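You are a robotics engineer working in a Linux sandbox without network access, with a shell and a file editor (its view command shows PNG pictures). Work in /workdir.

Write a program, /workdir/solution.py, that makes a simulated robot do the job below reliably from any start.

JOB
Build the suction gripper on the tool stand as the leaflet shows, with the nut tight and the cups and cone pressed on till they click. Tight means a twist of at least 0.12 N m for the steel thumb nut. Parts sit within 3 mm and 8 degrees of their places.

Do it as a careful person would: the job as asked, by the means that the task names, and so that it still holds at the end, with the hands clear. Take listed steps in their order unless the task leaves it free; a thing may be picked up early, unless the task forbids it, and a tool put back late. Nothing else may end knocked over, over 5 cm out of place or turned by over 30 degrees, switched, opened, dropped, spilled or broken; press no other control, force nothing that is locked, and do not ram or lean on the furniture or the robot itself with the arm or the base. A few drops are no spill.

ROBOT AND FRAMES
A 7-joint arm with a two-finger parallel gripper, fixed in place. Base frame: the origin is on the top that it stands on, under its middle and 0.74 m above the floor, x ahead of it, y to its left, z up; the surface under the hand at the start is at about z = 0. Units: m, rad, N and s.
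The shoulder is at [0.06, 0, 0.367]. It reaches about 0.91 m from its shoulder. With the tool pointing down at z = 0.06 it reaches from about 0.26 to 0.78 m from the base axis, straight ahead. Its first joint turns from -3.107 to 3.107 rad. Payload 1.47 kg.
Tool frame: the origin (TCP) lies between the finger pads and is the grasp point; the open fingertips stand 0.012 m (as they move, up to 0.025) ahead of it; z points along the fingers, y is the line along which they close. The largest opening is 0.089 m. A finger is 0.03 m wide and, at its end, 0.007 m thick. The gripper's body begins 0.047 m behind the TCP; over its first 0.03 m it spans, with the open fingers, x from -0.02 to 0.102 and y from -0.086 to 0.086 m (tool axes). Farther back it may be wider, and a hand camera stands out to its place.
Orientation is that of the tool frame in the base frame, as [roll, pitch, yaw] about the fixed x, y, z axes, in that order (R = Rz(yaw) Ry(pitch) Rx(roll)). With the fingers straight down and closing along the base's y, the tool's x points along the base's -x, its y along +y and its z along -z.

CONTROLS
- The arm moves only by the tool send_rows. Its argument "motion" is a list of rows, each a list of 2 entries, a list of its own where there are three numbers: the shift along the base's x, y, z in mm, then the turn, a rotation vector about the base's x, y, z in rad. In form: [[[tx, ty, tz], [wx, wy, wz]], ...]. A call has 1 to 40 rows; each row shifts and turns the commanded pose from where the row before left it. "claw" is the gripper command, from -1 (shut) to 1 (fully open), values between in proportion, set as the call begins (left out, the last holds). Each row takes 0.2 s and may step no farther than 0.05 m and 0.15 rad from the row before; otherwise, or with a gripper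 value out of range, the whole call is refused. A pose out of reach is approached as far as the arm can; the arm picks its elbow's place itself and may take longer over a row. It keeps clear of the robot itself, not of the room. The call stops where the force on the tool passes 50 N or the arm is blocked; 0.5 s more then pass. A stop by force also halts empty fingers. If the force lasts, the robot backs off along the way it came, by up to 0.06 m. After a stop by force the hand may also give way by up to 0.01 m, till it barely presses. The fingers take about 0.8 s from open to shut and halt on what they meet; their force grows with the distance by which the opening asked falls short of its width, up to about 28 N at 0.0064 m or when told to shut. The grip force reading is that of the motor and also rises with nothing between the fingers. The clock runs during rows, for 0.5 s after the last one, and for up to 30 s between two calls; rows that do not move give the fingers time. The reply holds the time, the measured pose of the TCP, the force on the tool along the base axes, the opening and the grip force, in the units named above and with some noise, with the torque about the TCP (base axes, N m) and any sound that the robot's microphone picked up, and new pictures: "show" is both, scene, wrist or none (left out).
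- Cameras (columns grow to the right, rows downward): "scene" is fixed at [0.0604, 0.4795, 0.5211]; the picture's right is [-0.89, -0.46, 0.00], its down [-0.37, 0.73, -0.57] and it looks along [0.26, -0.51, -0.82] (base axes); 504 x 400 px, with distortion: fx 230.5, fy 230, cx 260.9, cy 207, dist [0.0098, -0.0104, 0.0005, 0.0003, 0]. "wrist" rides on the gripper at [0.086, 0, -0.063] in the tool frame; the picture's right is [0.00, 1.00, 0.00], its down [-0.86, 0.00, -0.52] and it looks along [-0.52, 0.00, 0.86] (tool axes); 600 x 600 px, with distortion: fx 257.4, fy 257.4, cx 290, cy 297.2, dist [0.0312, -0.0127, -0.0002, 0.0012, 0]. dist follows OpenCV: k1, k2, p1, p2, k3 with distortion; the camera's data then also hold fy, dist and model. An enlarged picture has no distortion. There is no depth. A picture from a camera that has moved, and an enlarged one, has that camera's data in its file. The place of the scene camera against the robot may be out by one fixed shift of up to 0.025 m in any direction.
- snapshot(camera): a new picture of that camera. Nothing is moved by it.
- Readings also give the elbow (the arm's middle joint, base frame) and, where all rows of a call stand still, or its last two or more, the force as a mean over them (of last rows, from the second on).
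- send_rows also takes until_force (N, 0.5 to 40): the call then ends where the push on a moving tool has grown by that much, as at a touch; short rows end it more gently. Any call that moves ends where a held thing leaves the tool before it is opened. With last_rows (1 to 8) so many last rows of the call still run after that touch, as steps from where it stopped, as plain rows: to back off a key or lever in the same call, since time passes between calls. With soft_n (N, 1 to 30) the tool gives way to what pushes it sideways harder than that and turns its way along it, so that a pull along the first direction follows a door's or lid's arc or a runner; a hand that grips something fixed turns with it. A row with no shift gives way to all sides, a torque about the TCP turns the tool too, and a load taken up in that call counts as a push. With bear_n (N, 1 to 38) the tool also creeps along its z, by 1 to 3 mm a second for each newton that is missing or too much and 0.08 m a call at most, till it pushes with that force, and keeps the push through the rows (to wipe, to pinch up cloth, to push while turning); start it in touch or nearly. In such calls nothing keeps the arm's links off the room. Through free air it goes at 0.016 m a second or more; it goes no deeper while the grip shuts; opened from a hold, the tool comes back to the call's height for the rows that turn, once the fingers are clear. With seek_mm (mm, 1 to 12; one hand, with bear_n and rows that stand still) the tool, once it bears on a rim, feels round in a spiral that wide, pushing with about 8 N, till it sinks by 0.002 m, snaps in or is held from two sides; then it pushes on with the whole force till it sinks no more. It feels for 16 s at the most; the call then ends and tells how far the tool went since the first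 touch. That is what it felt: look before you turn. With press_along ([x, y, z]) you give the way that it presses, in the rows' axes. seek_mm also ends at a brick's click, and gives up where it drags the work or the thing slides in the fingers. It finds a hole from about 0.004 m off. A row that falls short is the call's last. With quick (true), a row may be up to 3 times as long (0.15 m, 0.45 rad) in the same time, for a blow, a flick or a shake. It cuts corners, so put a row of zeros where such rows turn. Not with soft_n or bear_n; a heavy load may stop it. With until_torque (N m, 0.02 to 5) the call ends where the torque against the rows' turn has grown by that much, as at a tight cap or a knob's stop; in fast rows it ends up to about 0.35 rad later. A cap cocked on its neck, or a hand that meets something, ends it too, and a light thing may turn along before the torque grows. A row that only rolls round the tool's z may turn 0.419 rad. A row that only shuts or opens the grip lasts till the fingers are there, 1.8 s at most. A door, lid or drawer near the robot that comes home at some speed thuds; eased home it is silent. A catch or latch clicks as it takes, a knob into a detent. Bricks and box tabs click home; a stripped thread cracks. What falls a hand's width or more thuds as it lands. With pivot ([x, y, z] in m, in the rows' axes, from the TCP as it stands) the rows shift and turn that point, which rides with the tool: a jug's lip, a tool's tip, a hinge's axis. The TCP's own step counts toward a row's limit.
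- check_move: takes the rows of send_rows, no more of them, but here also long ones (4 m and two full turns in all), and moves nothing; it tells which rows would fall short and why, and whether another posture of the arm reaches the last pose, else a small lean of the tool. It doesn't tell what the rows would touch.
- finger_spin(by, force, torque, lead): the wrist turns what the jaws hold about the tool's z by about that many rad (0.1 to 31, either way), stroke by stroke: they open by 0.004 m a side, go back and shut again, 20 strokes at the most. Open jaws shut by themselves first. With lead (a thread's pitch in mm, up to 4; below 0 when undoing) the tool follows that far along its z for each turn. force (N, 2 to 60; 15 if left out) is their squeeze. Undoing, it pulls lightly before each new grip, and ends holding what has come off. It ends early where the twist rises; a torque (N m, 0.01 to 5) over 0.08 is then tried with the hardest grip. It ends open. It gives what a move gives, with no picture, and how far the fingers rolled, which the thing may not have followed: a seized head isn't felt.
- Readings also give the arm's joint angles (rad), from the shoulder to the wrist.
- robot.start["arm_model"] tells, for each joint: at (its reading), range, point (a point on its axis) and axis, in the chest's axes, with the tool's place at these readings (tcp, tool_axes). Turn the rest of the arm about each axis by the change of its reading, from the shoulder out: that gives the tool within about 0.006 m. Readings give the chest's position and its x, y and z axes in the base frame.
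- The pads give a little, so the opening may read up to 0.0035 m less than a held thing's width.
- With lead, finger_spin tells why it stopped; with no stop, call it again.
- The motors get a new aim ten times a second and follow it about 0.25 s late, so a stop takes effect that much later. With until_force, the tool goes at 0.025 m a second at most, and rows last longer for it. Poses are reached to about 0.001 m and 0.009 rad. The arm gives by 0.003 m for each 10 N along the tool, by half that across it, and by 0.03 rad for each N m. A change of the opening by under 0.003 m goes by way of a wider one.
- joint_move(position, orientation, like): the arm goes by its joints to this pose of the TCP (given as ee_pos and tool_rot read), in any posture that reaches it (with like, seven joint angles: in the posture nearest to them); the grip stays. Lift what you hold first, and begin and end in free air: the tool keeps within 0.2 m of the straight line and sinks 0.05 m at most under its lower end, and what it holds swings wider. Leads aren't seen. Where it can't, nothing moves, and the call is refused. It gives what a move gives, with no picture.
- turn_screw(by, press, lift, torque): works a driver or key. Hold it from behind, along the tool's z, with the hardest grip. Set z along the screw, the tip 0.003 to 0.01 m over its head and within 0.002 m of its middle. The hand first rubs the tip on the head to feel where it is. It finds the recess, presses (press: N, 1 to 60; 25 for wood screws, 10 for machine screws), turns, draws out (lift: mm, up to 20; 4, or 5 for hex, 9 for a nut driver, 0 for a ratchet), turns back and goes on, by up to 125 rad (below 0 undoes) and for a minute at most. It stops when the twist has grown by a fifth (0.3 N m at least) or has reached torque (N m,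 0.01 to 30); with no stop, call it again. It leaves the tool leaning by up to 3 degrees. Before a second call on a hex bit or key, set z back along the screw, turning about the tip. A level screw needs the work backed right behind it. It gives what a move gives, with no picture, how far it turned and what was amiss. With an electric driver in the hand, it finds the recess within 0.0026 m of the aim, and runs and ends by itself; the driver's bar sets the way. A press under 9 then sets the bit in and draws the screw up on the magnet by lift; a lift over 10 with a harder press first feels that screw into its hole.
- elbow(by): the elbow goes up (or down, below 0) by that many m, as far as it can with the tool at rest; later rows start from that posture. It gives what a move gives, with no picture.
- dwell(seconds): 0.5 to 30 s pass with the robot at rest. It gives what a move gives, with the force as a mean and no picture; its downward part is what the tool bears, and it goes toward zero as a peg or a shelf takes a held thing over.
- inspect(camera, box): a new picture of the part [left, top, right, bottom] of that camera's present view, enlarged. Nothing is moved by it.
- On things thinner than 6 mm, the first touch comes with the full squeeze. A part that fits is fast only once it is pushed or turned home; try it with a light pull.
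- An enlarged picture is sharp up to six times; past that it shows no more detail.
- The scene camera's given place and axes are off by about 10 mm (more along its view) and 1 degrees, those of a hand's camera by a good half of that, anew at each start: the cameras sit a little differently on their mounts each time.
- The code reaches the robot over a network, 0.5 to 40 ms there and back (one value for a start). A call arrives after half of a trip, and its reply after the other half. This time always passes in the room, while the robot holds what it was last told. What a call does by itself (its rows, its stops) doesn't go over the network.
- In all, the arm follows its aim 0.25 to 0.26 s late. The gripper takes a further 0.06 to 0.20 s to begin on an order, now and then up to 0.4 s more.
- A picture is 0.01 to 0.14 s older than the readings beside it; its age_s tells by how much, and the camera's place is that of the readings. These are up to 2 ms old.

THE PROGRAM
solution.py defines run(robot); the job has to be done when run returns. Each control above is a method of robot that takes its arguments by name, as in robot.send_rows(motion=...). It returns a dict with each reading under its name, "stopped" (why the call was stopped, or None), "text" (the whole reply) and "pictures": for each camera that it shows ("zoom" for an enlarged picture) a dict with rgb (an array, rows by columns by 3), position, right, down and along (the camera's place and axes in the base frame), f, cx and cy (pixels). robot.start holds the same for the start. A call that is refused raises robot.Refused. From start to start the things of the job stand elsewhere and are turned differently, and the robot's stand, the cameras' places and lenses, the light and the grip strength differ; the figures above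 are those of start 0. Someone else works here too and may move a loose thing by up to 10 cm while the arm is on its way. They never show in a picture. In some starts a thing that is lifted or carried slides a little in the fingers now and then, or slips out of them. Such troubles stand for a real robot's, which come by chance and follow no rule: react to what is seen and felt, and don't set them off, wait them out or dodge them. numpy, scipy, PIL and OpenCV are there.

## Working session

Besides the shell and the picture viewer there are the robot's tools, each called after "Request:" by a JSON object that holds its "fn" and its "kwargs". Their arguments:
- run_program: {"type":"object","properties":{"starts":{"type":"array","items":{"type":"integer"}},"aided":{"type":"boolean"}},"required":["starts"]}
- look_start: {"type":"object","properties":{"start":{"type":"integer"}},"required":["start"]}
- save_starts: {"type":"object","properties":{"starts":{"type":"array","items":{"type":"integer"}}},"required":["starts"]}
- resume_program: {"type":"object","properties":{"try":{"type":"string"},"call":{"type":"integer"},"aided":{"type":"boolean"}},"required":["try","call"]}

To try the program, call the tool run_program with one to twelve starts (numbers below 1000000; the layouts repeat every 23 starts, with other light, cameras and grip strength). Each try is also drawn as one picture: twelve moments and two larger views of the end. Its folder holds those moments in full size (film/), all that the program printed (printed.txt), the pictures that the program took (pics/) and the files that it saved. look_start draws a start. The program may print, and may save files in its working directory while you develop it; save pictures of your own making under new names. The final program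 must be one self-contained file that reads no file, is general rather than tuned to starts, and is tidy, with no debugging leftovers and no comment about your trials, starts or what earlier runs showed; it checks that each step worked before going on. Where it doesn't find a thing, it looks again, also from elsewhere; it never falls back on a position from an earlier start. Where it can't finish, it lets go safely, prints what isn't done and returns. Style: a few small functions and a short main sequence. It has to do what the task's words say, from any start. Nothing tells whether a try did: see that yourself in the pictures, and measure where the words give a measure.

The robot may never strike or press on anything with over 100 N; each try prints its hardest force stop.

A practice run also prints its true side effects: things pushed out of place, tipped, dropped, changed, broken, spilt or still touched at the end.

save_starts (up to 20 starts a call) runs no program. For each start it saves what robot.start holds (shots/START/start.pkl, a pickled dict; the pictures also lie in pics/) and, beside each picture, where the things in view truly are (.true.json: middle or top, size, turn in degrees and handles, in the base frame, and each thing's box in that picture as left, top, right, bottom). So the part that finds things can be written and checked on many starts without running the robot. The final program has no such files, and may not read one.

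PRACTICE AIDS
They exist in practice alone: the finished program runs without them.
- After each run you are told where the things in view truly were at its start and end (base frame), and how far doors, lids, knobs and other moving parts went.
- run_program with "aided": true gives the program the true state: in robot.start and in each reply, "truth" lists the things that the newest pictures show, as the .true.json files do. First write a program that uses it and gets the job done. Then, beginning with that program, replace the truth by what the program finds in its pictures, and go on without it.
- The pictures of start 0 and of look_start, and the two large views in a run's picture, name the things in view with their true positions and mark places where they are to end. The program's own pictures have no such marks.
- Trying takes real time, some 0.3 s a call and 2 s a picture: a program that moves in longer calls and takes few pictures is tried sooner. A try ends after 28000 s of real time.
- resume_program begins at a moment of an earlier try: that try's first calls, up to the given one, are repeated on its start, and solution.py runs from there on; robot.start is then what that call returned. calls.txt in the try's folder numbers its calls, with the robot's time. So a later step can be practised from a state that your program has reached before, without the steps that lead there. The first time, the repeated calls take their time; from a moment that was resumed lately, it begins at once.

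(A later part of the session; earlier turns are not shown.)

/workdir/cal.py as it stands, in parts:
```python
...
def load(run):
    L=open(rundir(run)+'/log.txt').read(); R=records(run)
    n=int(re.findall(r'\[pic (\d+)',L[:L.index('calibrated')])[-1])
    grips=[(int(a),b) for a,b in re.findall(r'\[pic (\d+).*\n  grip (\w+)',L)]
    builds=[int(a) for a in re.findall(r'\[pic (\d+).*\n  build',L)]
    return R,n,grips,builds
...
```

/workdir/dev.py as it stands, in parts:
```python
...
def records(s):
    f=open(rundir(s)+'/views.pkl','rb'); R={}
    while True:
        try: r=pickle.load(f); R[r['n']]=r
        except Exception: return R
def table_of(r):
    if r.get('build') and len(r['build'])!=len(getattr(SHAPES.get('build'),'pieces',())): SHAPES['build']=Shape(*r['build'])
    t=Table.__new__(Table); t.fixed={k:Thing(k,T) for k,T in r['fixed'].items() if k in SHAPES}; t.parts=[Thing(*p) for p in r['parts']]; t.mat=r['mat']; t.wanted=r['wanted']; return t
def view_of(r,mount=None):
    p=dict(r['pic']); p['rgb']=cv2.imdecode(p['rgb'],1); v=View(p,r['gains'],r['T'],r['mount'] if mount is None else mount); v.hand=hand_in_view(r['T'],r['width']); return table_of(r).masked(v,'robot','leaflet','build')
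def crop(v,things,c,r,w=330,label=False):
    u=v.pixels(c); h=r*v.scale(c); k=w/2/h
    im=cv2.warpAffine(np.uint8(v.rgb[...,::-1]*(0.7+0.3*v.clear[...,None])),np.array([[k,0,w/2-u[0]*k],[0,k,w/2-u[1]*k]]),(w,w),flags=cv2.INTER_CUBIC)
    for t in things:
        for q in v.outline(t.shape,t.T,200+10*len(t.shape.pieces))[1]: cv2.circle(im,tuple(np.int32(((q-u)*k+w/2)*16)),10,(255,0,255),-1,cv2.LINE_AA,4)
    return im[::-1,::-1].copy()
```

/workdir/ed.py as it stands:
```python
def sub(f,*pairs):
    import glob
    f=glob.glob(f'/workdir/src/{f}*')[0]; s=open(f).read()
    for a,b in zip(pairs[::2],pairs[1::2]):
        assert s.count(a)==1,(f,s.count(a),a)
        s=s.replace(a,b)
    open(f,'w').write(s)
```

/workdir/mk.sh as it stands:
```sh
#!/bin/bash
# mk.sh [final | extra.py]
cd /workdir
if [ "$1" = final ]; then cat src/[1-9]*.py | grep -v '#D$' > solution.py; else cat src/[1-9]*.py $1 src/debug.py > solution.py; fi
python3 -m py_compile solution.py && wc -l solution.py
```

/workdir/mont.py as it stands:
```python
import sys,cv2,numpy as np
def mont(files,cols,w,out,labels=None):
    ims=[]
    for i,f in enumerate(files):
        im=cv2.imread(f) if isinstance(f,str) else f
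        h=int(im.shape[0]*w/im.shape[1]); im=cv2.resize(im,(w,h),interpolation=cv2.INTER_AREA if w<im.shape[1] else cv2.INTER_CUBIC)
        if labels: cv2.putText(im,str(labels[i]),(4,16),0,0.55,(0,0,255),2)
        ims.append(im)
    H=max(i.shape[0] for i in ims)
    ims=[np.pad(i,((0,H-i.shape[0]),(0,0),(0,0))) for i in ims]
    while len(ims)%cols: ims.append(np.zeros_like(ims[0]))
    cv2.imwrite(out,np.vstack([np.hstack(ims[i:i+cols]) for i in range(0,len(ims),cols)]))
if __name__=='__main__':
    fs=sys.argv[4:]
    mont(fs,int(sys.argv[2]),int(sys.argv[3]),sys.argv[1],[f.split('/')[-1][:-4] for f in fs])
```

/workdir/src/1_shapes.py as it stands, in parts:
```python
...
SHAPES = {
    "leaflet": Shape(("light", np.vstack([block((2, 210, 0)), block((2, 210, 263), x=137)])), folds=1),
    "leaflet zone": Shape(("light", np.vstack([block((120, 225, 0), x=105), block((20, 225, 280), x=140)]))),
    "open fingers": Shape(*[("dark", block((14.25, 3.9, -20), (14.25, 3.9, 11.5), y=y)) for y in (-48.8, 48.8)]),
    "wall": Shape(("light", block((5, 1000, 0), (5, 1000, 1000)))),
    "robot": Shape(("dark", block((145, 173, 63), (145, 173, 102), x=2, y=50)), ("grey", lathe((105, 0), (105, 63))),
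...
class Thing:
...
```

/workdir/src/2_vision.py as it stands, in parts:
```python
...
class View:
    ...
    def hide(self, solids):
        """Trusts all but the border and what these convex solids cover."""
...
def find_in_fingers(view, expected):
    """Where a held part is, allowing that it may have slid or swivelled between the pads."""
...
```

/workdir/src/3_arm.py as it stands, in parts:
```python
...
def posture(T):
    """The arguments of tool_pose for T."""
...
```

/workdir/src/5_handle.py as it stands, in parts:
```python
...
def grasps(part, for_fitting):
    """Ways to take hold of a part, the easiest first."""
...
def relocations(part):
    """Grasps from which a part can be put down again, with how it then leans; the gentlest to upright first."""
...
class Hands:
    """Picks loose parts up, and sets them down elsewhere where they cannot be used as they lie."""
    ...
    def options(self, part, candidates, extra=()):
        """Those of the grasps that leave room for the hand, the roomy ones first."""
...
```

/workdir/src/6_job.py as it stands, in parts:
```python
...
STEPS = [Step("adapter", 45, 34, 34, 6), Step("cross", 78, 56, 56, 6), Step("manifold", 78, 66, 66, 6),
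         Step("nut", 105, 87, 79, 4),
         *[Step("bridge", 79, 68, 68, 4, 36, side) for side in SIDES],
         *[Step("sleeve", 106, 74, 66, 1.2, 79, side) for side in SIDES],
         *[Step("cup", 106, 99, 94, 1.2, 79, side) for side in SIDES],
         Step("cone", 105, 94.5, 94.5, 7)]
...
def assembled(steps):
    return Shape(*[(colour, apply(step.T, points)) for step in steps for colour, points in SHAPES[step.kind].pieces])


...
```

View /workdir/view/a.png

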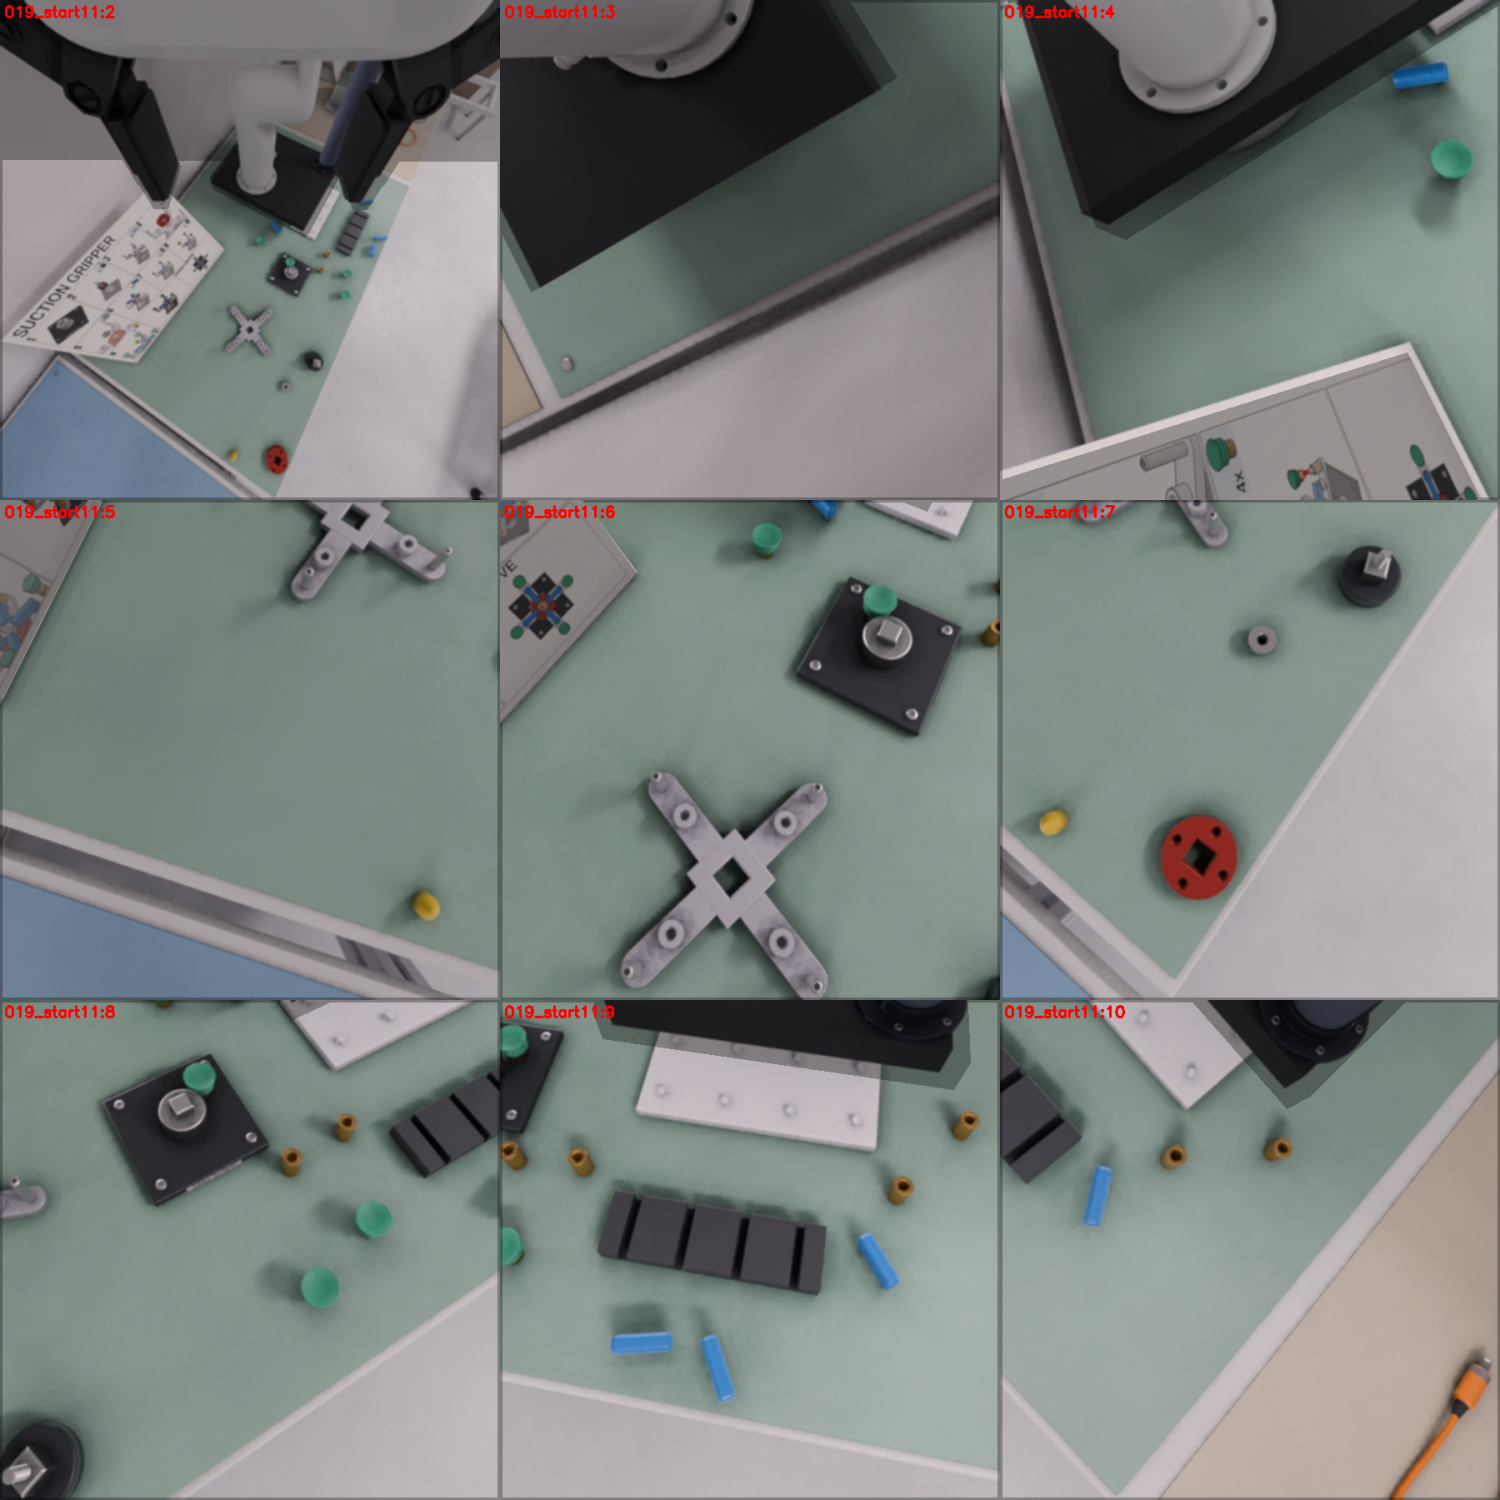

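```bash
cd /workdir && sed -n 238,262p runs/019_start11/log.txt | cut -c1-220; cat > t14.py <<'E'
from dev import *
R=records('019_start11'); 
k=int(sys.argv[1]); tb=table_of(R[k]); h=Hands(None,tb); print(tb.fixed.keys(), tb.parts)
SHAPES['finished']=assembled(STEPS); fin=Thing('finished',tb.fixed['stand'].T)
for part in list(tb.parts):
    t=time.time(); fit=any(h.options(part,grasps(part,True),[fin])); 
    if fit: continue
    for extra in ([],[fin]):
        gs=list(itertools.islice(h.options(part,relocations(part),extra),3))
        print(part,len(extra),[(np.degrees(posture(g.T)[3:]).astype(int),g.width,round(g.cost,1)) for g in gs],round(time.time()-t,1))
E
python3 t14.py 27
```

```text
STEP Step(kind='bridge', entry=79, release=68, height=68, push=4, radius=36, side=0)
   [pic 76 t=822 real=998 q=[0.6, 0.1, 0.4, 2.7, -0.0, 0.9, -0.4]]
   [pic 77 t=826 real=1000 q=[0.5, -0.3, 0.5, 3.0, 0.2, 0.7, 0.7]]
  study [0.1471 0.1315 0.0132] [bridge(146.1 130.3 13.7 y63.0 l0.3 s0.70), bridge(138.7 110.4 13.5 y63.5 l176.7 s0.27)]
     -> [bridge(145.9 130.1 13.3 y62.8 l0.0 s0.69)]
SETBACK the bridge cannot be reached
STEP Step(kind='bridge', entry=79, release=68, height=68, push=4, radius=36, side=0)
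   [pic 78 t=831 real=1006 q=[0.5, -0.3, 0.5, 3.0, 0.2, 0.7, 0.7]]
   [pic 79 t=835 real=1009 q=[0.6, 0.1, 0.4, 2.7, -0.0, 0.9, -0.4]]
  study [0.1459 0.1301 0.0133] []
     -> []
   [pic 80 t=838 real=1011 q=[0.6, -0.6, 0.3, 2.5, 0.2, 1.4, -0.2]]
  turned up bridge(145.3 130.1 13.3 y63.2 l0.0 s0.89)
   [pic 81 t=841 real=1015 q=[0.4, -0.4, 0.7, 3.0, 0.3, 0.8, 0.6]]
   [pic 82 t=845 real=1017 q=[0.5, 0.1, 0.5, 2.7, -0.0, 0.9, -0.3]]
  study [0.1453 0.1301 0.0133] []
     -> []
   elbow 0.06820483776015593 [0.546, -0.586, 0.375, 2.508, 0.171, 1.443, -0.201]
   [pic 83 t=849 real=1020 q=[0.5, -0.6, 0.4, 2.5, 0.2, 1.4, -0.2]]
  turned up bridge(145.8 130.4 13.2 y63.0 l0.0 s0.89)
   [pic 84 t=852 real=1023 q=[0.6, 0.1, 0.4, 2.7, -0.0, 0.9, -0.4]]
   [pic 85 t=856 real=1026 q=[0.5, -0.3, 0.6, 3.0, 0.3, 0.7, 0.7]]
  study [0.1458 0.1304 0.0132] [bridge(146.1 130.2 13.3 y63.3 l0.3 s0.79)]
     -> [bridge(146.1 130.1 13.3 y63.3 l0.0 s0.79)]
SETBACK the bridge cannot be reached
dict_keys(['robot', 'leaflet', 'leaflet zone', 'wall', 'stand', 'board', 'rest']) [cross(476.1 219.8 25.4 y70.1 l0.0 s0.00), manifold(712.3 442.7 6.2 y1.9 l0.0 s0.00), bridge(1.1 451.8 13.2 y120.0 l0.0 s0.00), bridge(56.7 445.3 13.1 y12.3 l0.0 s0.00), bridge(-104.6 360.9 13.1 y126.3 l0.0 s0.00), cup(240.2 422.7 14.6 y-0.6 l0.0 s0.00), adapter(454.8 424.6 35.1 y15.2 l0.0 s0.00), cone(759.9 340.0 13.2 y-0.9 l0.0 s0.00), bridge(147.1 131.5 13.2 y63.1 l0.0 s0.00), sleeve(143.7 319.4 12.8 y-1.3 l0.0 s0.00), sleeve(-174.9 228.8 12.7 y3.8 l0.0 s0.00), sleeve(-121.4 299.6 12.7 y-4.7 l0.0 s0.00), sleeve(201.5 325.5 12.8 y-22.2 l0.0 s0.00), nut(553.4 384.0 7.0 y0.0 l0.0 s0.00), cup(175.6 401.4 14.6 y-4.9 l0.0 s0.00), cup(580.0 80.0 15.0 y-21.2 l0.0 s0.00), cup(400.0 340.0 15.0 y5.0 l0.0 s0.00)]
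manifold(712.3 442.7 6.2 y1.9 l0.0 s0.00) 0 [(array([-1, 29, -2]), 0.056, 3.0), (array([-1, 29, -2]), 0.056, 3.0), (array([ 4, 29,  7]), 0.056, 3.0)] 0.5
manifold(712.3 442.7 6.2 y1.9 l0.0 s0.00) 1 [(array([-1, 29, -2]), 0.056, 3.0), (array([-1, 29, -2]), 0.056, 3.0), (array([ 4, 29,  7]), 0.056, 3.0)] 1.0
bridge(-104.6 360.9 13.1 y126.3 l0.0 s0.00) 0 [(array([ 14,  -3, -77]), 0.042, 1.7), (array([ 14,  -3, -77]), 0.042, 1.7), (array([ 14,  -3, 102]), 0.042, 1.8)] 0.8
bridge(-104.6 360.9 13.1 y126.3 l0.0 s0.00) 1 [(array([ 14,  -3, -77]), 0.042, 1.7), (array([ 14,  -3, -77]), 0.042, 1.7), (array([ 14,  -3, 102]), 0.042, 1.8)] 1.6
cone(759.9 340.0 13.2 y-0.9 l0.0 s0.00) 0 [(array([ 1, 29,  3]), 0.016, 3.0), (array([-3, 29, -6]), 0.016, 3.0), (array([ 1, 29,  3]), 0.016, 3.1)] 0.2
cone(759.9 340.0 13.2 y-0.9 l0.0 s0.00) 1 [(array([ 1, 29,  3]), 0.016, 3.0), (array([-3, 29, -6]), 0.016, 3.0), (array([ 1, 29,  3]), 0.016, 3.1)] 0.5
bridge(147.1 131.5 13.2 y63.1 l0.0 s0.00) 0 [(array([ 39,  -8, 102]), 0.042, 4.2), (array([ 39,  -8, 102]), 0.042, 4.3), (array([ 38,  -9, 103]), 0.042, 4.4)] 1.3
bridge(147.1 131.5 13.2 y63.1 l0.0 s0.00) 1 [] 3.6
sleeve(-174.9 228.8 12.7 y3.8 l0.0 s0.00) 0 [(array([-39,  -2, -93]), 0.016, 3.9), (array([ -38,   -9, -103]), 0.016, 3.9), (array([-29,  -2,  84]), 0.016, 4.1)] 8.1
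sleeve(-174.9 228.8 12.7 y3.8 l0.0 s0.00) 1 [(array([-39,  -2, -93]), 0.016, 3.9), (array([ -38,   -9, -103]), 0.016, 3.9), (array([-29,  -2,  84]), 0.016, 4.1)] 15.2
sleeve(-121.4 299.6 12.7 y-4.7 l0.0 s0.00) 0 [(array([ 24, -17, -54]), 0.016, 2.9), (array([24, 17, 55]), 0.016, 2.9), (array([ 27, -12, -64]), 0.016, 2.9)] 8.2
sleeve(-121.4 299.6 12.7 y-4.7 l0.0 s0.00) 1 [(array([ 24, -17, -54]), 0.016, 2.9), (array([24, 17, 55]), 0.016, 2.9), (array([ 27, -12, -64]), 0.016, 2.9)] 14.9
```

```bash
cd /workdir && python3 - <<'E'
from ed import sub
sub('6','and distance < 0.15 and (','and distance < 0.25 and (')
E
cat t2.py; python3 t2.py 0 2>&1 | grep -i nut | head -20; ./mk.sh; df -h /workdir | tail -1; du -sh runs
```

```text
from dev import *
import dev
rng=np.random.default_rng(0); res={}; gain={}
cases=pickle.load(open('held.pkl','rb'))
for r in cases[int(sys.argv[1])::2]:
        kind=r['held'][0]
        if len(sys.argv)>2 and kind not in sys.argv[2:]: continue
        v=view_of(r); v.hide(v.hand[:10:5] if kind=='cup' else []); e=Thing(kind,r['T']@r['held'][1]); ax=r['T'][:3,:3]
        def nt(*a):
            gain.setdefault(kind,[]).append(float(a[5][-4:])-float(a[3][-4:]))
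            if 'SLID' in a: print(r['tag'],*a)
        dev.note=nt
        t=find_in_fingers(v,e); dev.note=lambda *a:0
        for _ in range(2):
            d=rng.uniform(-1,1,3)*[5,5,.2]*rng.choice([.3,1])
            e2=Thing(kind,pose(t.middle+ax@[d[0],0,d[1]]*MM,ax[:,1]*d[2])@pose(-t.middle)@t.T); u=find_in_fingers(v,e2)
            res.setdefault(kind,[]).append([*((u.T-t.T)[:3,3]@ax/MM),np.degrees(turn_between(t.T,u.T)@ax[:,1]),t.score,u.score])
for k,a in res.items():
    a=np.array(a); print(k,len(a),'rms',np.sqrt((a[:,:4]**2).mean(0)).round(2),'max',abs(a[:,:4]).max(0).round(1),'score',a[:,4].mean().round(2),a[:,4].min().round(2),'bad',(abs(a[:,0])>1).sum(),'gain',np.mean(gain[k]).round(3),np.max(gain[k]).round(2))
nut 10 rms [0.89 0.06 0.64 1.7 ] max [1.5 0.2 1.2 4. ] score 0.75 0.66 bad 3 gain 0.004 0.01
1534 solution.py
/dev/vda        252G  4.5G   77G   6% /
3.0G	runs
```

```bash
cd /workdir && sed 's/^rng=/SHAPES["nut"]=Shape(("grey", lathe((11.6, 13.8), (11.5, 14))), ("steel", lathe((11.9, 3.5), (11.9, 12.5), (11.2, 13.6))),("steel", lathe((7.8, 0), (7.8, 3.5))), *rims((5.15, 14), (5.15, 0)), rests=(0, 90, 180))\nrng=/' t2.py > t2o.py; for k in 0 1; do python3 t2o.py $k nut; python3 t2.py $k nut; done
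cat > t15.py <<'E'
from dev import *
cases=[r for r in pickle.load(open('held.pkl','rb')) if r['held'][0]=='nut']; ims=[]
for r in cases[:8]:
    v=view_of(r); v.hide([]); e=Thing('nut',r['T']@r['held'][1]); t=find_in_fingers(v,e); ims.append(crop(v,[t],t.middle,.022,380))
mont(ims,4,380,'view/a.png')
E
python3 t15.py
```

```text
nut 10 rms [0.69 0.03 0.6  1.62] max [1.5 0.1 1.2 3.1] score 0.74 0.66 bad 2 gain 0.008 0.02
nut 10 rms [0.6  0.03 0.51 1.6 ] max [1.4 0.1 0.9 3.1] score 0.75 0.66 bad 1 gain 0.004 0.01
nut 8 rms [0.72 0.04 0.64 1.8 ] max [1.4 0.1 1.1 3.1] score 0.77 0.74 bad 2 gain 0.0 0.01
nut 8 rms [0.65 0.03 0.55 1.79] max [1.4 0.  1.  3.1] score 0.78 0.75 bad 1 gain 0.003 0.01
    held nut(359.9 -10.7 129.0 y7.4 l0.1 s0.00) firm [-0.2 0.1 -0.0 | 0.0 -0.0 -0.0] 0.79 slid [-0.6 0.1 0.2 | 0.0 -0.5 -0.0] 0.79  true None
    held nut(360.5 -11.8 121.7 y7.4 l0.1 s0.00) firm [0.5 0.0 0.0 | 0.0 -0.0 -0.0] 0.78 slid [0.5 0.0 0.0 | 0.0 0.0 -0.0] 0.78  true None
    held nut(245.7 -261.0 128.3 y5.3 l0.3 s0.00) firm [-0.1 -0.0 0.0 | 0.0 0.0 -0.0] 0.79 slid [-0.2 -0.0 0.1 | 0.0 0.1 0.0] 0.79  true None
    held nut(245.4 -262.5 120.4 y5.3 l0.4 s0.00) firm [0.3 0.0 0.0 | 0.0 0.0 -0.0] 0.78 slid [0.1 0.0 0.3 | 0.0 0.1 -0.0] 0.79  true None
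    held nut(499.7 -141.5 54.5 y2.2 l0.2 s0.00) firm [0.3 0.1 -0.0 | 0.0 0.0 0.1] 0.66 slid [0.5 0.1 -0.2 | -0.0 0.3 0.0] 0.66  true None
    held nut(357.7 -9.5 128.5 y17.6 l0.1 s0.00) firm [-0.1 0.1 -0.0 | 0.0 -0.0 0.0] 0.75 slid [0.4 0.1 -0.6 | -0.0 0.4 0.0] 0.75  true None
    held nut(359.6 -9.8 120.3 y17.4 l0.1 s0.00) firm [0.4 0.1 -0.0 | 0.0 -0.0 -0.0] 0.74 slid [0.5 0.1 -0.2 | 0.0 0.1 -0.0] 0.74  true None
    held nut(245.9 -313.5 126.7 y-9.1 l0.3 s0.00) firm [0.0 -0.1 0.0 | -0.0 0.0 0.1] 0.79 slid [-0.4 -0.0 0.5 | -0.0 -0.1 0.0] 0.80  true None
```

View /workdir/view/a.png

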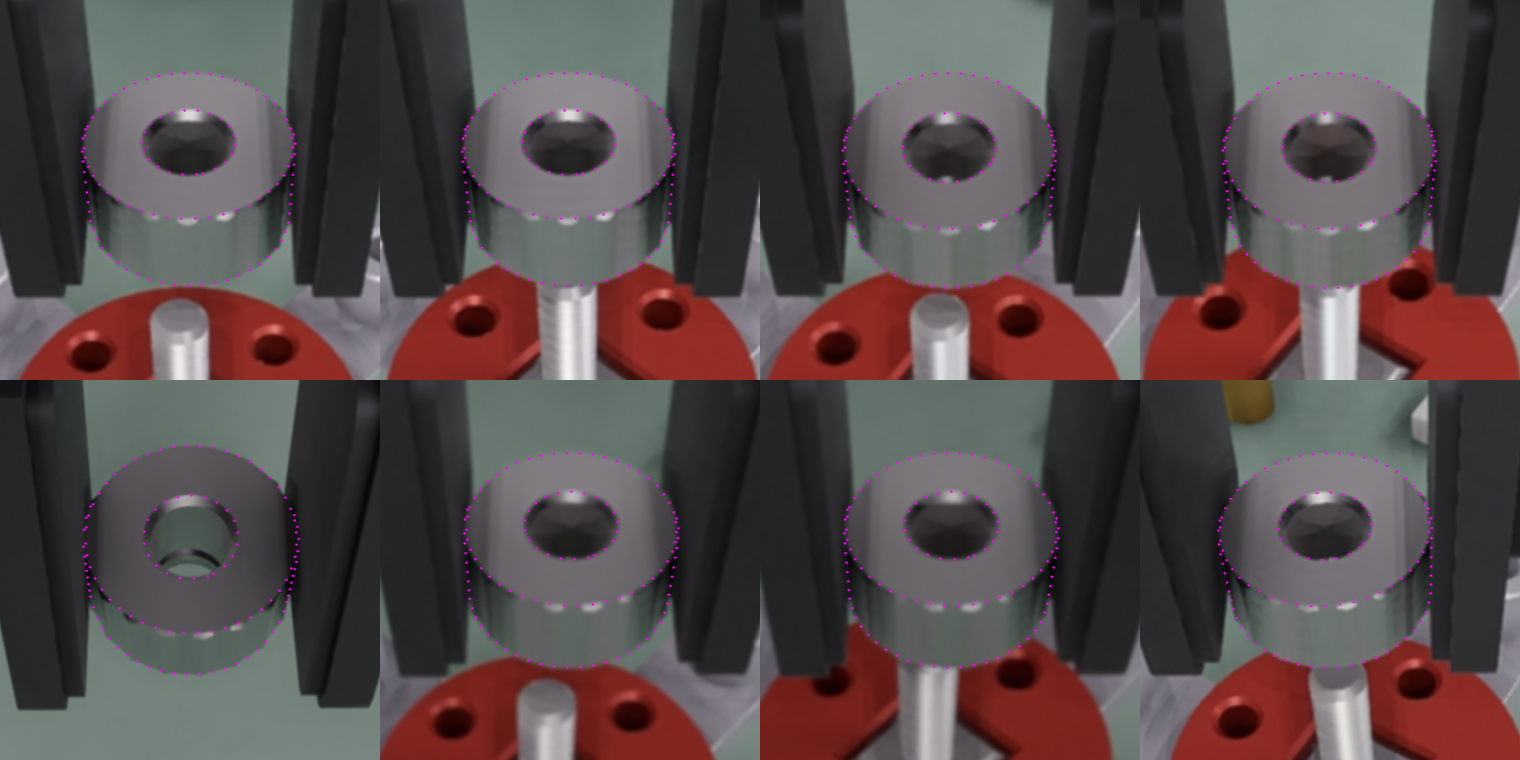

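Request:
{"fn": "run_program", "kwargs": {"starts": [4,5,6,7,9,10,11,14], "aided": true}}

```text
start 4: the program ran to its end; ended at 1762 s after 1124 calls; force stops 0; side effects: none; picture: runs/021_start4/film.png
truly, at the start (base frame, m): wrist adapter middle [0.337, -0.419, 0.036], turned -172.0 degrees; gripper cross middle [0.166, -0.411, 0.025], turned -128.0 degrees; vacuum manifold middle [0.412, -0.208, 0.007], turned 80.0 degrees; filter sleeve middle [0.143, -0.214, 0.013], turned -129.0 degrees; air bridge middle [0.301, -0.09, 0.014], turned 51.0 degrees; filter sleeve middle [0.351, -0.356, 0.013], turned 70.0 degrees; air bridge middle [0.357, 0.095, 0.014], turned 87.0 degrees; filter sleeve middle [0.3, -0.006, 0.013], turned -17.0 degrees; air bridge middle [0.362, -0.104, 0.02], turned 130.0 degrees; filter sleeve middle [0.31, 0.065, 0.013], turned 171.0 degrees; air bridge middle [0.376, -0.293, 0.014], turned -89.0 degrees; steel thumb nut middle [0.3, -0.569, 0.007], turned 14.0 degrees; centring cone middle [0.363, -0.722, 0.014], turned -99.0 degrees; suction cup middle [0.243, -0.211, 0.025], turned -139.0 degrees; suction cup middle [0.352, 0.161, 0.015], turned -180.0 degrees; suction cup middle [0.434, -0.044, 0.015], turned 55.0 degrees
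truly, at the end (base frame, m): wrist adapter middle [0.245, -0.263, 0.07], turned 180.0 degrees; gripper cross middle [0.245, -0.263, 0.081], turned -91.0 degrees; vacuum manifold middle [0.245, -0.263, 0.073], turned 90.0 degrees; filter sleeve middle [0.246, -0.184, 0.079], turned -99.0 degrees; air bridge middle [0.281, -0.264, 0.082], turned -1.0 degrees; filter sleeve middle [0.324, -0.264, 0.079], turned 78.0 degrees; air bridge middle [0.245, -0.299, 0.082], turned -91.0 degrees; filter sleeve middle [0.166, -0.262, 0.079], turned -80.0 degrees; air bridge middle [0.209, -0.263, 0.082], turned 179.0 degrees; filter sleeve middle [0.244, -0.342, 0.079], turned 108.0 degrees; air bridge middle [0.245, -0.227, 0.082], turned -91.0 degrees; steel thumb nut middle [0.245, -0.263, 0.086], turned 27.0 degrees; centring cone middle [0.245, -0.263, 0.108], turned -85.0 degrees; suction cup middle [0.324, -0.264, 0.108], turned -137.0 degrees; suction cup middle [0.244, -0.342, 0.108], turned 87.0 degrees; suction cup middle [0.166, -0.262, 0.108], turned -2.0 degrees
Setback: the manifold is no longer where it was
The suction gripper is built.

start 5: the program ran to its end; ended at 1271 s after 793 calls; force stops 0; side effects: none; picture: runs/021_start5/film.png
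truly, at the start (base frame, m): wrist adapter middle [0.482, -0.102, 0.036], turned 114.0 degrees; gripper cross middle [0.562, -0.256, 0.025], turned -36.0 degrees; vacuum manifold middle [0.402, -0.201, 0.007], turned 125.0 degrees; filter sleeve middle [0.21, -0.027, 0.013], turned -145.0 degrees; air bridge middle [0.213, 0.201, 0.014], turned 139.0 degrees; filter sleeve middle [0.325, 0.107, 0.013], turned 162.0 degrees; air bridge middle [0.065, 0.269, 0.014], turned 69.0 degrees; filter sleeve middle [0.3, -0.185, 0.013], turned 124.0 degrees; air bridge middle [0.437, 0.117, 0.014], turned 130.0 degrees; filter sleeve middle [0.29, 0.356, 0.013], turned -76.0 degrees; air bridge middle [0.419, 0.207, 0.014], turned -72.0 degrees; steel thumb nut middle [0.701, -0.319, 0.007], turned -77.0 degrees; centring cone middle [0.734, -0.277, 0.014], turned 24.0 degrees; suction cup middle [0.408, -0.085, 0.015], turned -32.0 degrees; suction cup middle [0.307, -0.119, 0.015], turned -91.0 degrees; suction cup middle [0.271, -0.08, 0.015], turned -149.0 degrees
truly, at the end (base frame, m): wrist adapter middle [0.359, -0.013, 0.07], turned 135.0 degrees; gripper cross middle [0.359, -0.013, 0.081], turned -45.0 degrees; vacuum manifold middle [0.359, -0.013, 0.073], turned 134.0 degrees; filter sleeve middle [0.579, 0.0, 0.013], turned -127.0 degrees; air bridge middle [0.334, 0.013, 0.082], turned -45.0 degrees; air bridge middle [0.391, 0.047, 0.013], turned 80.0 degrees; filter sleeve middle [0.3, -0.185, 0.013], turned 124.0 degrees; air bridge middle [0.385, 0.012, 0.082], turned -134.0 degrees; filter sleeve middle [0.29, 0.356, 0.013], turned -76.0 degrees; air bridge middle [0.333, -0.038, 0.082], turned -135.0 degrees; steel thumb nut middle [0.359, -0.013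, 0.086], turned -39.0 degrees; centring cone middle [0.734, -0.277, 0.014], turned 24.0 degrees; suction cup middle [0.54, -0.041, 0.015], turned -28.0 degrees; suction cup middle [0.64, -0.08, 0.015], turned -73.0 degrees; suction cup middle [0.38, -0.278, 0.012], turned 158.0 degrees; suction cup middle [0.58, -0.2, 0.015], turned -140.0 degrees
Setback: the part slipped out of the fingers
Setback: the bridge cannot be reached
Setback: the bridge cannot be reached
Setback: the bridge cannot be reached
Setback: the bridge cannot be reached
Setback: the bridge cannot be reached
Not fitted: bridge, sleeve, sleeve, sleeve, sleeve, cup, cup, cup, cup, cone

start 6: the program ran to its end; ended at 1981 s after 1286 calls; force stops 0; side effects: none; picture: runs/021_start6/film.png
truly, at the start (base frame, m): wrist adapter middle [0.364, -0.455, 0.036], turned -61.0 degrees; gripper cross middle [0.17, -0.747, 0.025], turned -175.0 degrees; vacuum manifold middle [0.264, -0.558, 0.007], turned -141.0 degrees; filter sleeve middle [0.198, -0.54, 0.013], turned -41.0 degrees; air bridge middle [0.275, -0.478, 0.014], turned -180.0 degrees; filter sleeve middle [0.278, -0.44, 0.013], turned 165.0 degrees; air bridge middle [0.248, -0.134, 0.014], turned -118.0 degrees; filter sleeve middle [0.182, -0.258, 0.013], turned -128.0 degrees; air bridge middle [0.393, -0.261, 0.014], turned -56.0 degrees; filter sleeve middle [0.261, -0.28, 0.013], turned -28.0 degrees; air bridge middle [0.269, -0.328, 0.014], turned 0.0 degrees; steel thumb nut middle [0.394, -0.67, 0.007], turned 51.0 degrees; centring cone middle [0.391, -0.724, 0.014], turned -68.0 degrees; suction cup middle [0.394, -0.046, 0.015], turned 63.0 degrees; suction cup middle [0.32, -0.372, 0.015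], turned 64.0 degrees; suction cup middle [0.243, -0.233, 0.015], turned -137.0 degrees
truly, at the end (base frame, m): wrist adapter middle [0.195, -0.413, 0.07], turned -92.0 degrees; gripper cross middle [0.195, -0.412, 0.081], turned 178.0 degrees; vacuum manifold middle [0.195, -0.413, 0.073], turned 178.0 degrees; filter sleeve middle [0.197, -0.333, 0.079], turned -33.0 degrees; air bridge middle [0.194, -0.448, 0.082], turned 88.0 degrees; filter sleeve middle [0.193, -0.492, 0.079], turned 157.0 degrees; air bridge middle [0.196, -0.377, 0.082], turned 88.0 degrees; filter sleeve middle [0.116, -0.41, 0.079], turned -160.0 degrees; air bridge middle [0.159, -0.411, 0.082], turned -2.0 degrees; filter sleeve middle [0.274, -0.415, 0.079], turned -38.0 degrees; air bridge middle [0.231, -0.414, 0.082], turned -2.0 degrees; steel thumb nut middle [0.195, -0.413, 0.086], turned 34.0 degrees; centring cone middle [0.195, -0.413, 0.108], turned -125.0 degrees; suction cup middle [0.193, -0.491, 0.108], turned 1.0 degrees; suction cup middle [0.274, -0.415, 0.108], turned 101.0 degrees; suction cup middle [0.198, -0.334, 0.108], turned -155.0 degrees
Setback: joint_move was refused: it found no way there; nothing moved
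Setback: the arm fell short of its aim
The suction gripper is built.

start 7: the program ran to its end; ended at 1704 s after 1141 calls; force stops 0; side effects: none; picture: runs/021_start7/film.png
truly, at the start (base frame, m): wrist adapter middle [0.389, -0.43, 0.036], turned 169.0 degrees; gripper cross middle [0.175, -0.541, 0.025], turned 23.0 degrees; vacuum manifold middle [0.349, -0.59, 0.007], turned -92.0 degrees; filter sleeve middle [0.113, -0.388, 0.013], turned -110.0 degrees; air bridge middle [0.452, -0.258, 0.014], turned -74.0 degrees; filter sleeve middle [0.184, -0.182, 0.023], turned -39.0 degrees; air bridge middle [0.296, -0.141, 0.014], turned -115.0 degrees; filter sleeve middle [0.276, -0.248, 0.013], turned -77.0 degrees; air bridge middle [0.287, -0.055, 0.014], turned -40.0 degrees; filter sleeve middle [0.326, -0.266, 0.013], turned -52.0 degrees; air bridge middle [0.365, -0.225, 0.014], turned -167.0 degrees; steel thumb nut middle [0.355, -0.703, 0.007], turned 88.0 degrees; centring cone middle [0.353, -0.757, 0.014], turned -93.0 degrees; suction cup middle [0.361, -0.313, 0.015], turned -108.0 degrees; suction cup middle [0.09, -0.31, 0.015], turned 34.0 degrees; suction cup middle [0.337, 0.046, 0.015], turned 22.0 degrees
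truly, at the end (base frame, m): wrist adapter middle [0.245, -0.363, 0.07], turned 180.0 degrees; gripper cross middle [0.245, -0.363, 0.081], turned 90.0 degrees; vacuum manifold middle [0.245, -0.362, 0.073], turned -90.0 degrees; filter sleeve middle [0.166, -0.362, 0.079], turned -83.0 degrees; air bridge middle [0.245, -0.327, 0.082], turned -90.0 degrees; filter sleeve middle [0.245, -0.442, 0.079], turned -58.0 degrees; air bridge middle [0.209, -0.362, 0.082], turned 0.0 degrees; filter sleeve middle [0.246, -0.284, 0.079], turned -86.0 degrees; air bridge middle [0.245, -0.399, 0.082], turned -90.0 degrees; filter sleeve middle [0.324, -0.364, 0.079], turned -60.0 degrees; air bridge middle [0.281, -0.363, 0.082], turned 179.0 degrees; steel thumb nut middle [0.245, -0.363, 0.086], turned 86.0 degrees; centring cone middle [0.245, -0.363, 0.108], turned -70.0 degrees; suction cup middle [0.324, -0.364, 0.108], turned -85.0 degrees; suction cup middle [0.166, -0.362, 0.108], turned 48.0 degrees; suction cup middle [0.245, -0.442, 0.108], turned -56.0 degrees
Setback: the part slipped out of the fingers
The suction gripper is built.

start 9: the program ran to its end; ended at 1781 s after 1186 calls; force stops 0; side effects: none; picture: runs/021_start9/film.png
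truly, at the start (base frame, m): wrist adapter middle [0.428, -0.739, 0.036], turned -114.0 degrees; gripper cross middle [0.231, -0.658, 0.025], turned 33.0 degrees; vacuum manifold middle [0.427, -0.407, 0.007], turned 167.0 degrees; filter sleeve middle [0.358, -0.365, 0.013], turned -96.0 degrees; air bridge middle [0.153, -0.334, 0.014], turned 117.0 degrees; filter sleeve middle [0.198, 0.029, 0.013], turned -142.0 degrees; air bridge middle [0.394, -0.025, 0.014], turned 103.0 degrees; filter sleeve middle [0.406, -0.317, 0.013], turned -78.0 degrees; air bridge middle [0.307, -0.169, 0.014], turned -121.0 degrees; filter sleeve middle [0.436, -0.11, 0.013], turned -35.0 degrees; air bridge middle [0.349, -0.047, 0.016], turned 98.0 degrees; steel thumb nut middle [0.391, -0.562, 0.007], turned 149.0 degrees; centring cone middle [0.346, -0.415, 0.014], turned -18.0 degrees; suction cup middle [0.177, -0.056, 0.025], turned 96.0 degrees; suction cup middle [0.267, -0.292, 0.015], turned 43.0 degrees; suction cup middle [0.208, -0.124, 0.025], turned -147.0 degrees
truly, at the end (base frame, m): wrist adapter middle [0.245, -0.413, 0.07], turned -90.0 degrees; gripper cross middle [0.245, -0.413, 0.081], turned 91.0 degrees; vacuum manifold middle [0.245, -0.413, 0.073], turned -179.0 degrees; filter sleeve middle [0.324, -0.411, 0.079], turned -66.0 degrees; air bridge middle [0.281, -0.412, 0.082], turned -178.0 degrees; filter sleeve middle [0.247, -0.492, 0.079], turned 146.0 degrees; air bridge middle [0.246, -0.449, 0.082], turned 91.0 degrees; filter sleeve middle [0.166, -0.415, 0.079], turned -108.0 degrees; air bridge middle [0.209, -0.414, 0.082], turned 2.0 degrees; filter sleeve middle [0.243, -0.334, 0.079], turned -70.0 degrees; air bridge middle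 [0.244, -0.377, 0.082], turned 91.0 degrees; steel thumb nut middle [0.245, -0.413, 0.086], turned 140.0 degrees; centring cone middle [0.245, -0.413, 0.108], turned -22.0 degrees; suction cup middle [0.247, -0.492, 0.108], turned 52.0 degrees; suction cup middle [0.166, -0.415, 0.108], turned 21.0 degrees; suction cup middle [0.244, -0.334, 0.108], turned -161.0 degrees
Setback: the part slipped out of the fingers
The suction gripper is built.

start 10: the program ran to its end; ended at 1573 s after 1032 calls; force stops 0; side effects: none; picture: runs/021_start10/film.png
truly, at the start (base frame, m): wrist adapter middle [0.41, -0.313, 0.036], turned -138.0 degrees; gripper cross middle [0.175, -0.569, 0.025], turned -150.0 degrees; vacuum manifold middle [0.36, -0.618, 0.007], turned 95.0 degrees; filter sleeve middle [0.176, -0.273, 0.013], turned -91.0 degrees; air bridge middle [0.306, -0.102, 0.014], turned -108.0 degrees; filter sleeve middle [0.159, -0.395, 0.013], turned -8.0 degrees; air bridge middle [0.414, -0.492, 0.014], turned 143.0 degrees; filter sleeve middle [0.077, -0.418, 0.013], turned 162.0 degrees; air bridge middle [0.278, -0.312, 0.014], turned -72.0 degrees; filter sleeve middle [0.416, -0.14, 0.013], turned 156.0 degrees; air bridge middle [0.196, 0.037, 0.014], turned 139.0 degrees; steel thumb nut middle [0.269, -0.777, 0.007], turned -162.0 degrees; centring cone middle [0.349, -0.531, 0.014], turned 125.0 degrees; suction cup middle [0.289, -0.218, 0.015], turned 113.0 degrees; suction cup middle [0.439, -0.043, 0.015], turned -48.0 degrees; suction cup middle [0.461, -0.16, 0.015], turned 157.0 degrees
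truly, at the end (base frame, m): wrist adapter middle [0.245, -0.413, 0.07], turned 179.0 degrees; gripper cross middle [0.245, -0.413, 0.081], turned -90.0 degrees; vacuum manifold middle [0.245, -0.413, 0.073], turned 90.0 degrees; filter sleeve middle [0.324, -0.413, 0.079], turned -83.0 degrees; air bridge middle [0.245, -0.377, 0.082], turned -90.0 degrees; filter sleeve middle [0.245, -0.334, 0.079], turned -4.0 degrees; air bridge middle [0.281, -0.413, 0.082], turned -180.0 degrees; filter sleeve middle [0.166, -0.413, 0.079], turned 173.0 degrees; air bridge middle [0.209, -0.413, 0.082], turned 0.0 degrees; filter sleeve middle [0.245, -0.492, 0.079], turned 99.0 degrees; air bridge middle [0.245, -0.449, 0.082], turned -90.0 degrees; steel thumb nut middle [0.245, -0.413, 0.086], turned -150.0 degrees; centring cone middle [0.245, -0.413, 0.108], turned 125.0 degrees; suction cup middle [0.324, -0.413, 0.108], turned 90.0 degrees; suction cup middle [0.245, -0.492, 0.108], turned -108.0 degrees; suction cup middle [0.166, -0.413, 0.108], turned 108.0 degrees
The suction gripper is built.

start 11: the program ran to its end; ended at 2959 s after 3256 calls; force stops 0; side effects: none; picture: runs/021_start11/film.png
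truly, at the start (base frame, m): wrist adapter middle [0.455, 0.423, 0.036], turned -161.0 degrees; gripper cross middle [0.476, 0.219, 0.025], turned 160.0 degrees; vacuum manifold middle [0.712, 0.443, 0.007], turned 92.0 degrees; filter sleeve middle [0.203, 0.325, 0.013], turned -55.0 degrees; air bridge middle [0.057, 0.446, 0.014], turned 13.0 degrees; filter sleeve middle [-0.12, 0.3, 0.013], turned -144.0 degrees; air bridge middle [0.001, 0.452, 0.014], turned 120.0 degrees; filter sleeve middle [-0.174, 0.23, 0.013], turned 7.0 degrees; air bridge middle [0.146, 0.13, 0.014], turned -117.0 degrees; filter sleeve middle [0.144, 0.321, 0.013], turned -36.0 degrees; air bridge middle [-0.104, 0.361, 0.014], turned 127.0 degrees; steel thumb nut middle [0.554, 0.383, 0.007], turned 51.0 degrees; centring cone middle [0.76, 0.34, 0.014], turned -165.0 degrees; suction cup middle [0.236, 0.226, 0.025], turned 12.0 degrees; suction cup middle [0.24, 0.422, 0.015], turned 40.0 degrees; suction cup middle [0.176, 0.401, 0.015], turned -111.0 degrees
truly, at the end (base frame, m): wrist adapter middle [0.64, 0.16, 0.036], turned 176.0 degrees; gripper cross middle [0.476, 0.219, 0.025], turned 160.0 degrees; vacuum manifold middle [0.712, 0.443, 0.007], turned 92.0 degrees; filter sleeve middle [0.36, 0.38, 0.013], turned -68.0 degrees; air bridge middle [0.057, 0.446, 0.014], turned 13.0 degrees; filter sleeve middle [-0.12, 0.3, 0.013], turned -144.0 degrees; air bridge middle [0.001, 0.452, 0.014], turned 120.0 degrees; filter sleeve middle [-0.174, 0.23, 0.013], turned 7.0 degrees; air bridge middle [0.581, 0.08, 0.014], turned 99.0 degrees; filter sleeve middle [0.144, 0.321, 0.013], turned -36.0 degrees; air bridge middle [-0.104, 0.361, 0.014], turned 127.0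 degrees; steel thumb nut middle [0.554, 0.383, 0.007], turned 51.0 degrees; centring cone middle [0.76, 0.34, 0.014], turned -165.0 degrees; suction cup middle [0.421, 0.341, 0.015], turned 23.0 degrees; suction cup middle [0.24, 0.422, 0.015], turned 40.0 degrees; suction cup middle [0.176, 0.401, 0.015], turned -111.0 degrees
Setback: the adapter could not be brought upright
Setback: the adapter could not be brought upright
Setback: the adapter could not be brought upright
Setback: the adapter could not be brought upright
Setback: the adapter could not be brought upright
Setback: the adapter could not be brought upright
Not fitted: adapter, cross, manifold, nut, bridge, bridge, bridge, bridge, sleeve, sleeve, sleeve, sleeve, cup, cup, cup, cup, cone

start 14: the program ran to its end; ended at 1674 s after 1147 calls; force stops 0; side effects: none; picture: runs/021_start14/film.png
truly, at the start (base frame, m): wrist adapter middle [0.352, -0.606, 0.036], turned 78.0 degrees; gripper cross middle [0.187, -0.704, 0.025], turned -74.0 degrees; vacuum manifold middle [0.119, -0.471, 0.007], turned 128.0 degrees; filter sleeve middle [0.299, -0.011, 0.013], turned -166.0 degrees; air bridge middle [0.407, -0.31, 0.014], turned -12.0 degrees; filter sleeve middle [0.24, -0.534, 0.013], turned -42.0 degrees; air bridge middle [0.44, -0.419, 0.014], turned 12.0 degrees; filter sleeve middle [0.354, -0.303, 0.013], turned -59.0 degrees; air bridge middle [0.304, -0.214, 0.014], turned 94.0 degrees; filter sleeve middle [0.417, -0.116, 0.013], turned 95.0 degrees; air bridge middle [0.448, -0.179, 0.014], turned -29.0 degrees; steel thumb nut middle [0.442, -0.683, 0.007], turned 153.0 degrees; centring cone middle [0.37, -0.736, 0.014], turned 4.0 degrees; suction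 cup middle [0.131, -0.314, 0.015], turned -166.0 degrees; suction cup middle [0.163, -0.014, 0.015], turned 155.0 degrees; suction cup middle [0.343, -0.011, 0.015], turned 157.0 degrees
truly, at the end (base frame, m): wrist adapter middle [0.245, -0.413, 0.07], turned 90.0 degrees; gripper cross middle [0.245, -0.413, 0.081], turned -1.0 degrees; vacuum manifold middle [0.245, -0.413, 0.073], turned 179.0 degrees; filter sleeve middle [0.243, -0.491, 0.079], turned 128.0 degrees; air bridge middle [0.281, -0.414, 0.082], turned -2.0 degrees; filter sleeve middle [0.166, -0.411, 0.079], turned -43.0 degrees; air bridge middle [0.209, -0.412, 0.082], turned -2.0 degrees; filter sleeve middle [0.324, -0.415, 0.079], turned -70.0 degrees; air bridge middle [0.246, -0.377, 0.082], turned 88.0 degrees; filter sleeve middle [0.247, -0.334, 0.079], turned 54.0 degrees; air bridge middle [0.244, -0.449, 0.082], turned -92.0 degrees; steel thumb nut middle [0.245, -0.413, 0.086], turned 145.0 degrees; centring cone middle [0.245, -0.413, 0.108], turned 6.0 degrees; suction cup middle [0.324, -0.415, 0.108], turned -129.0 degrees; suction cup middle [0.166, -0.411, 0.108], turned 93.0 degrees; suction cup middle [0.247, -0.334, 0.108], turned 101.0 degrees
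The suction gripper is built.
```

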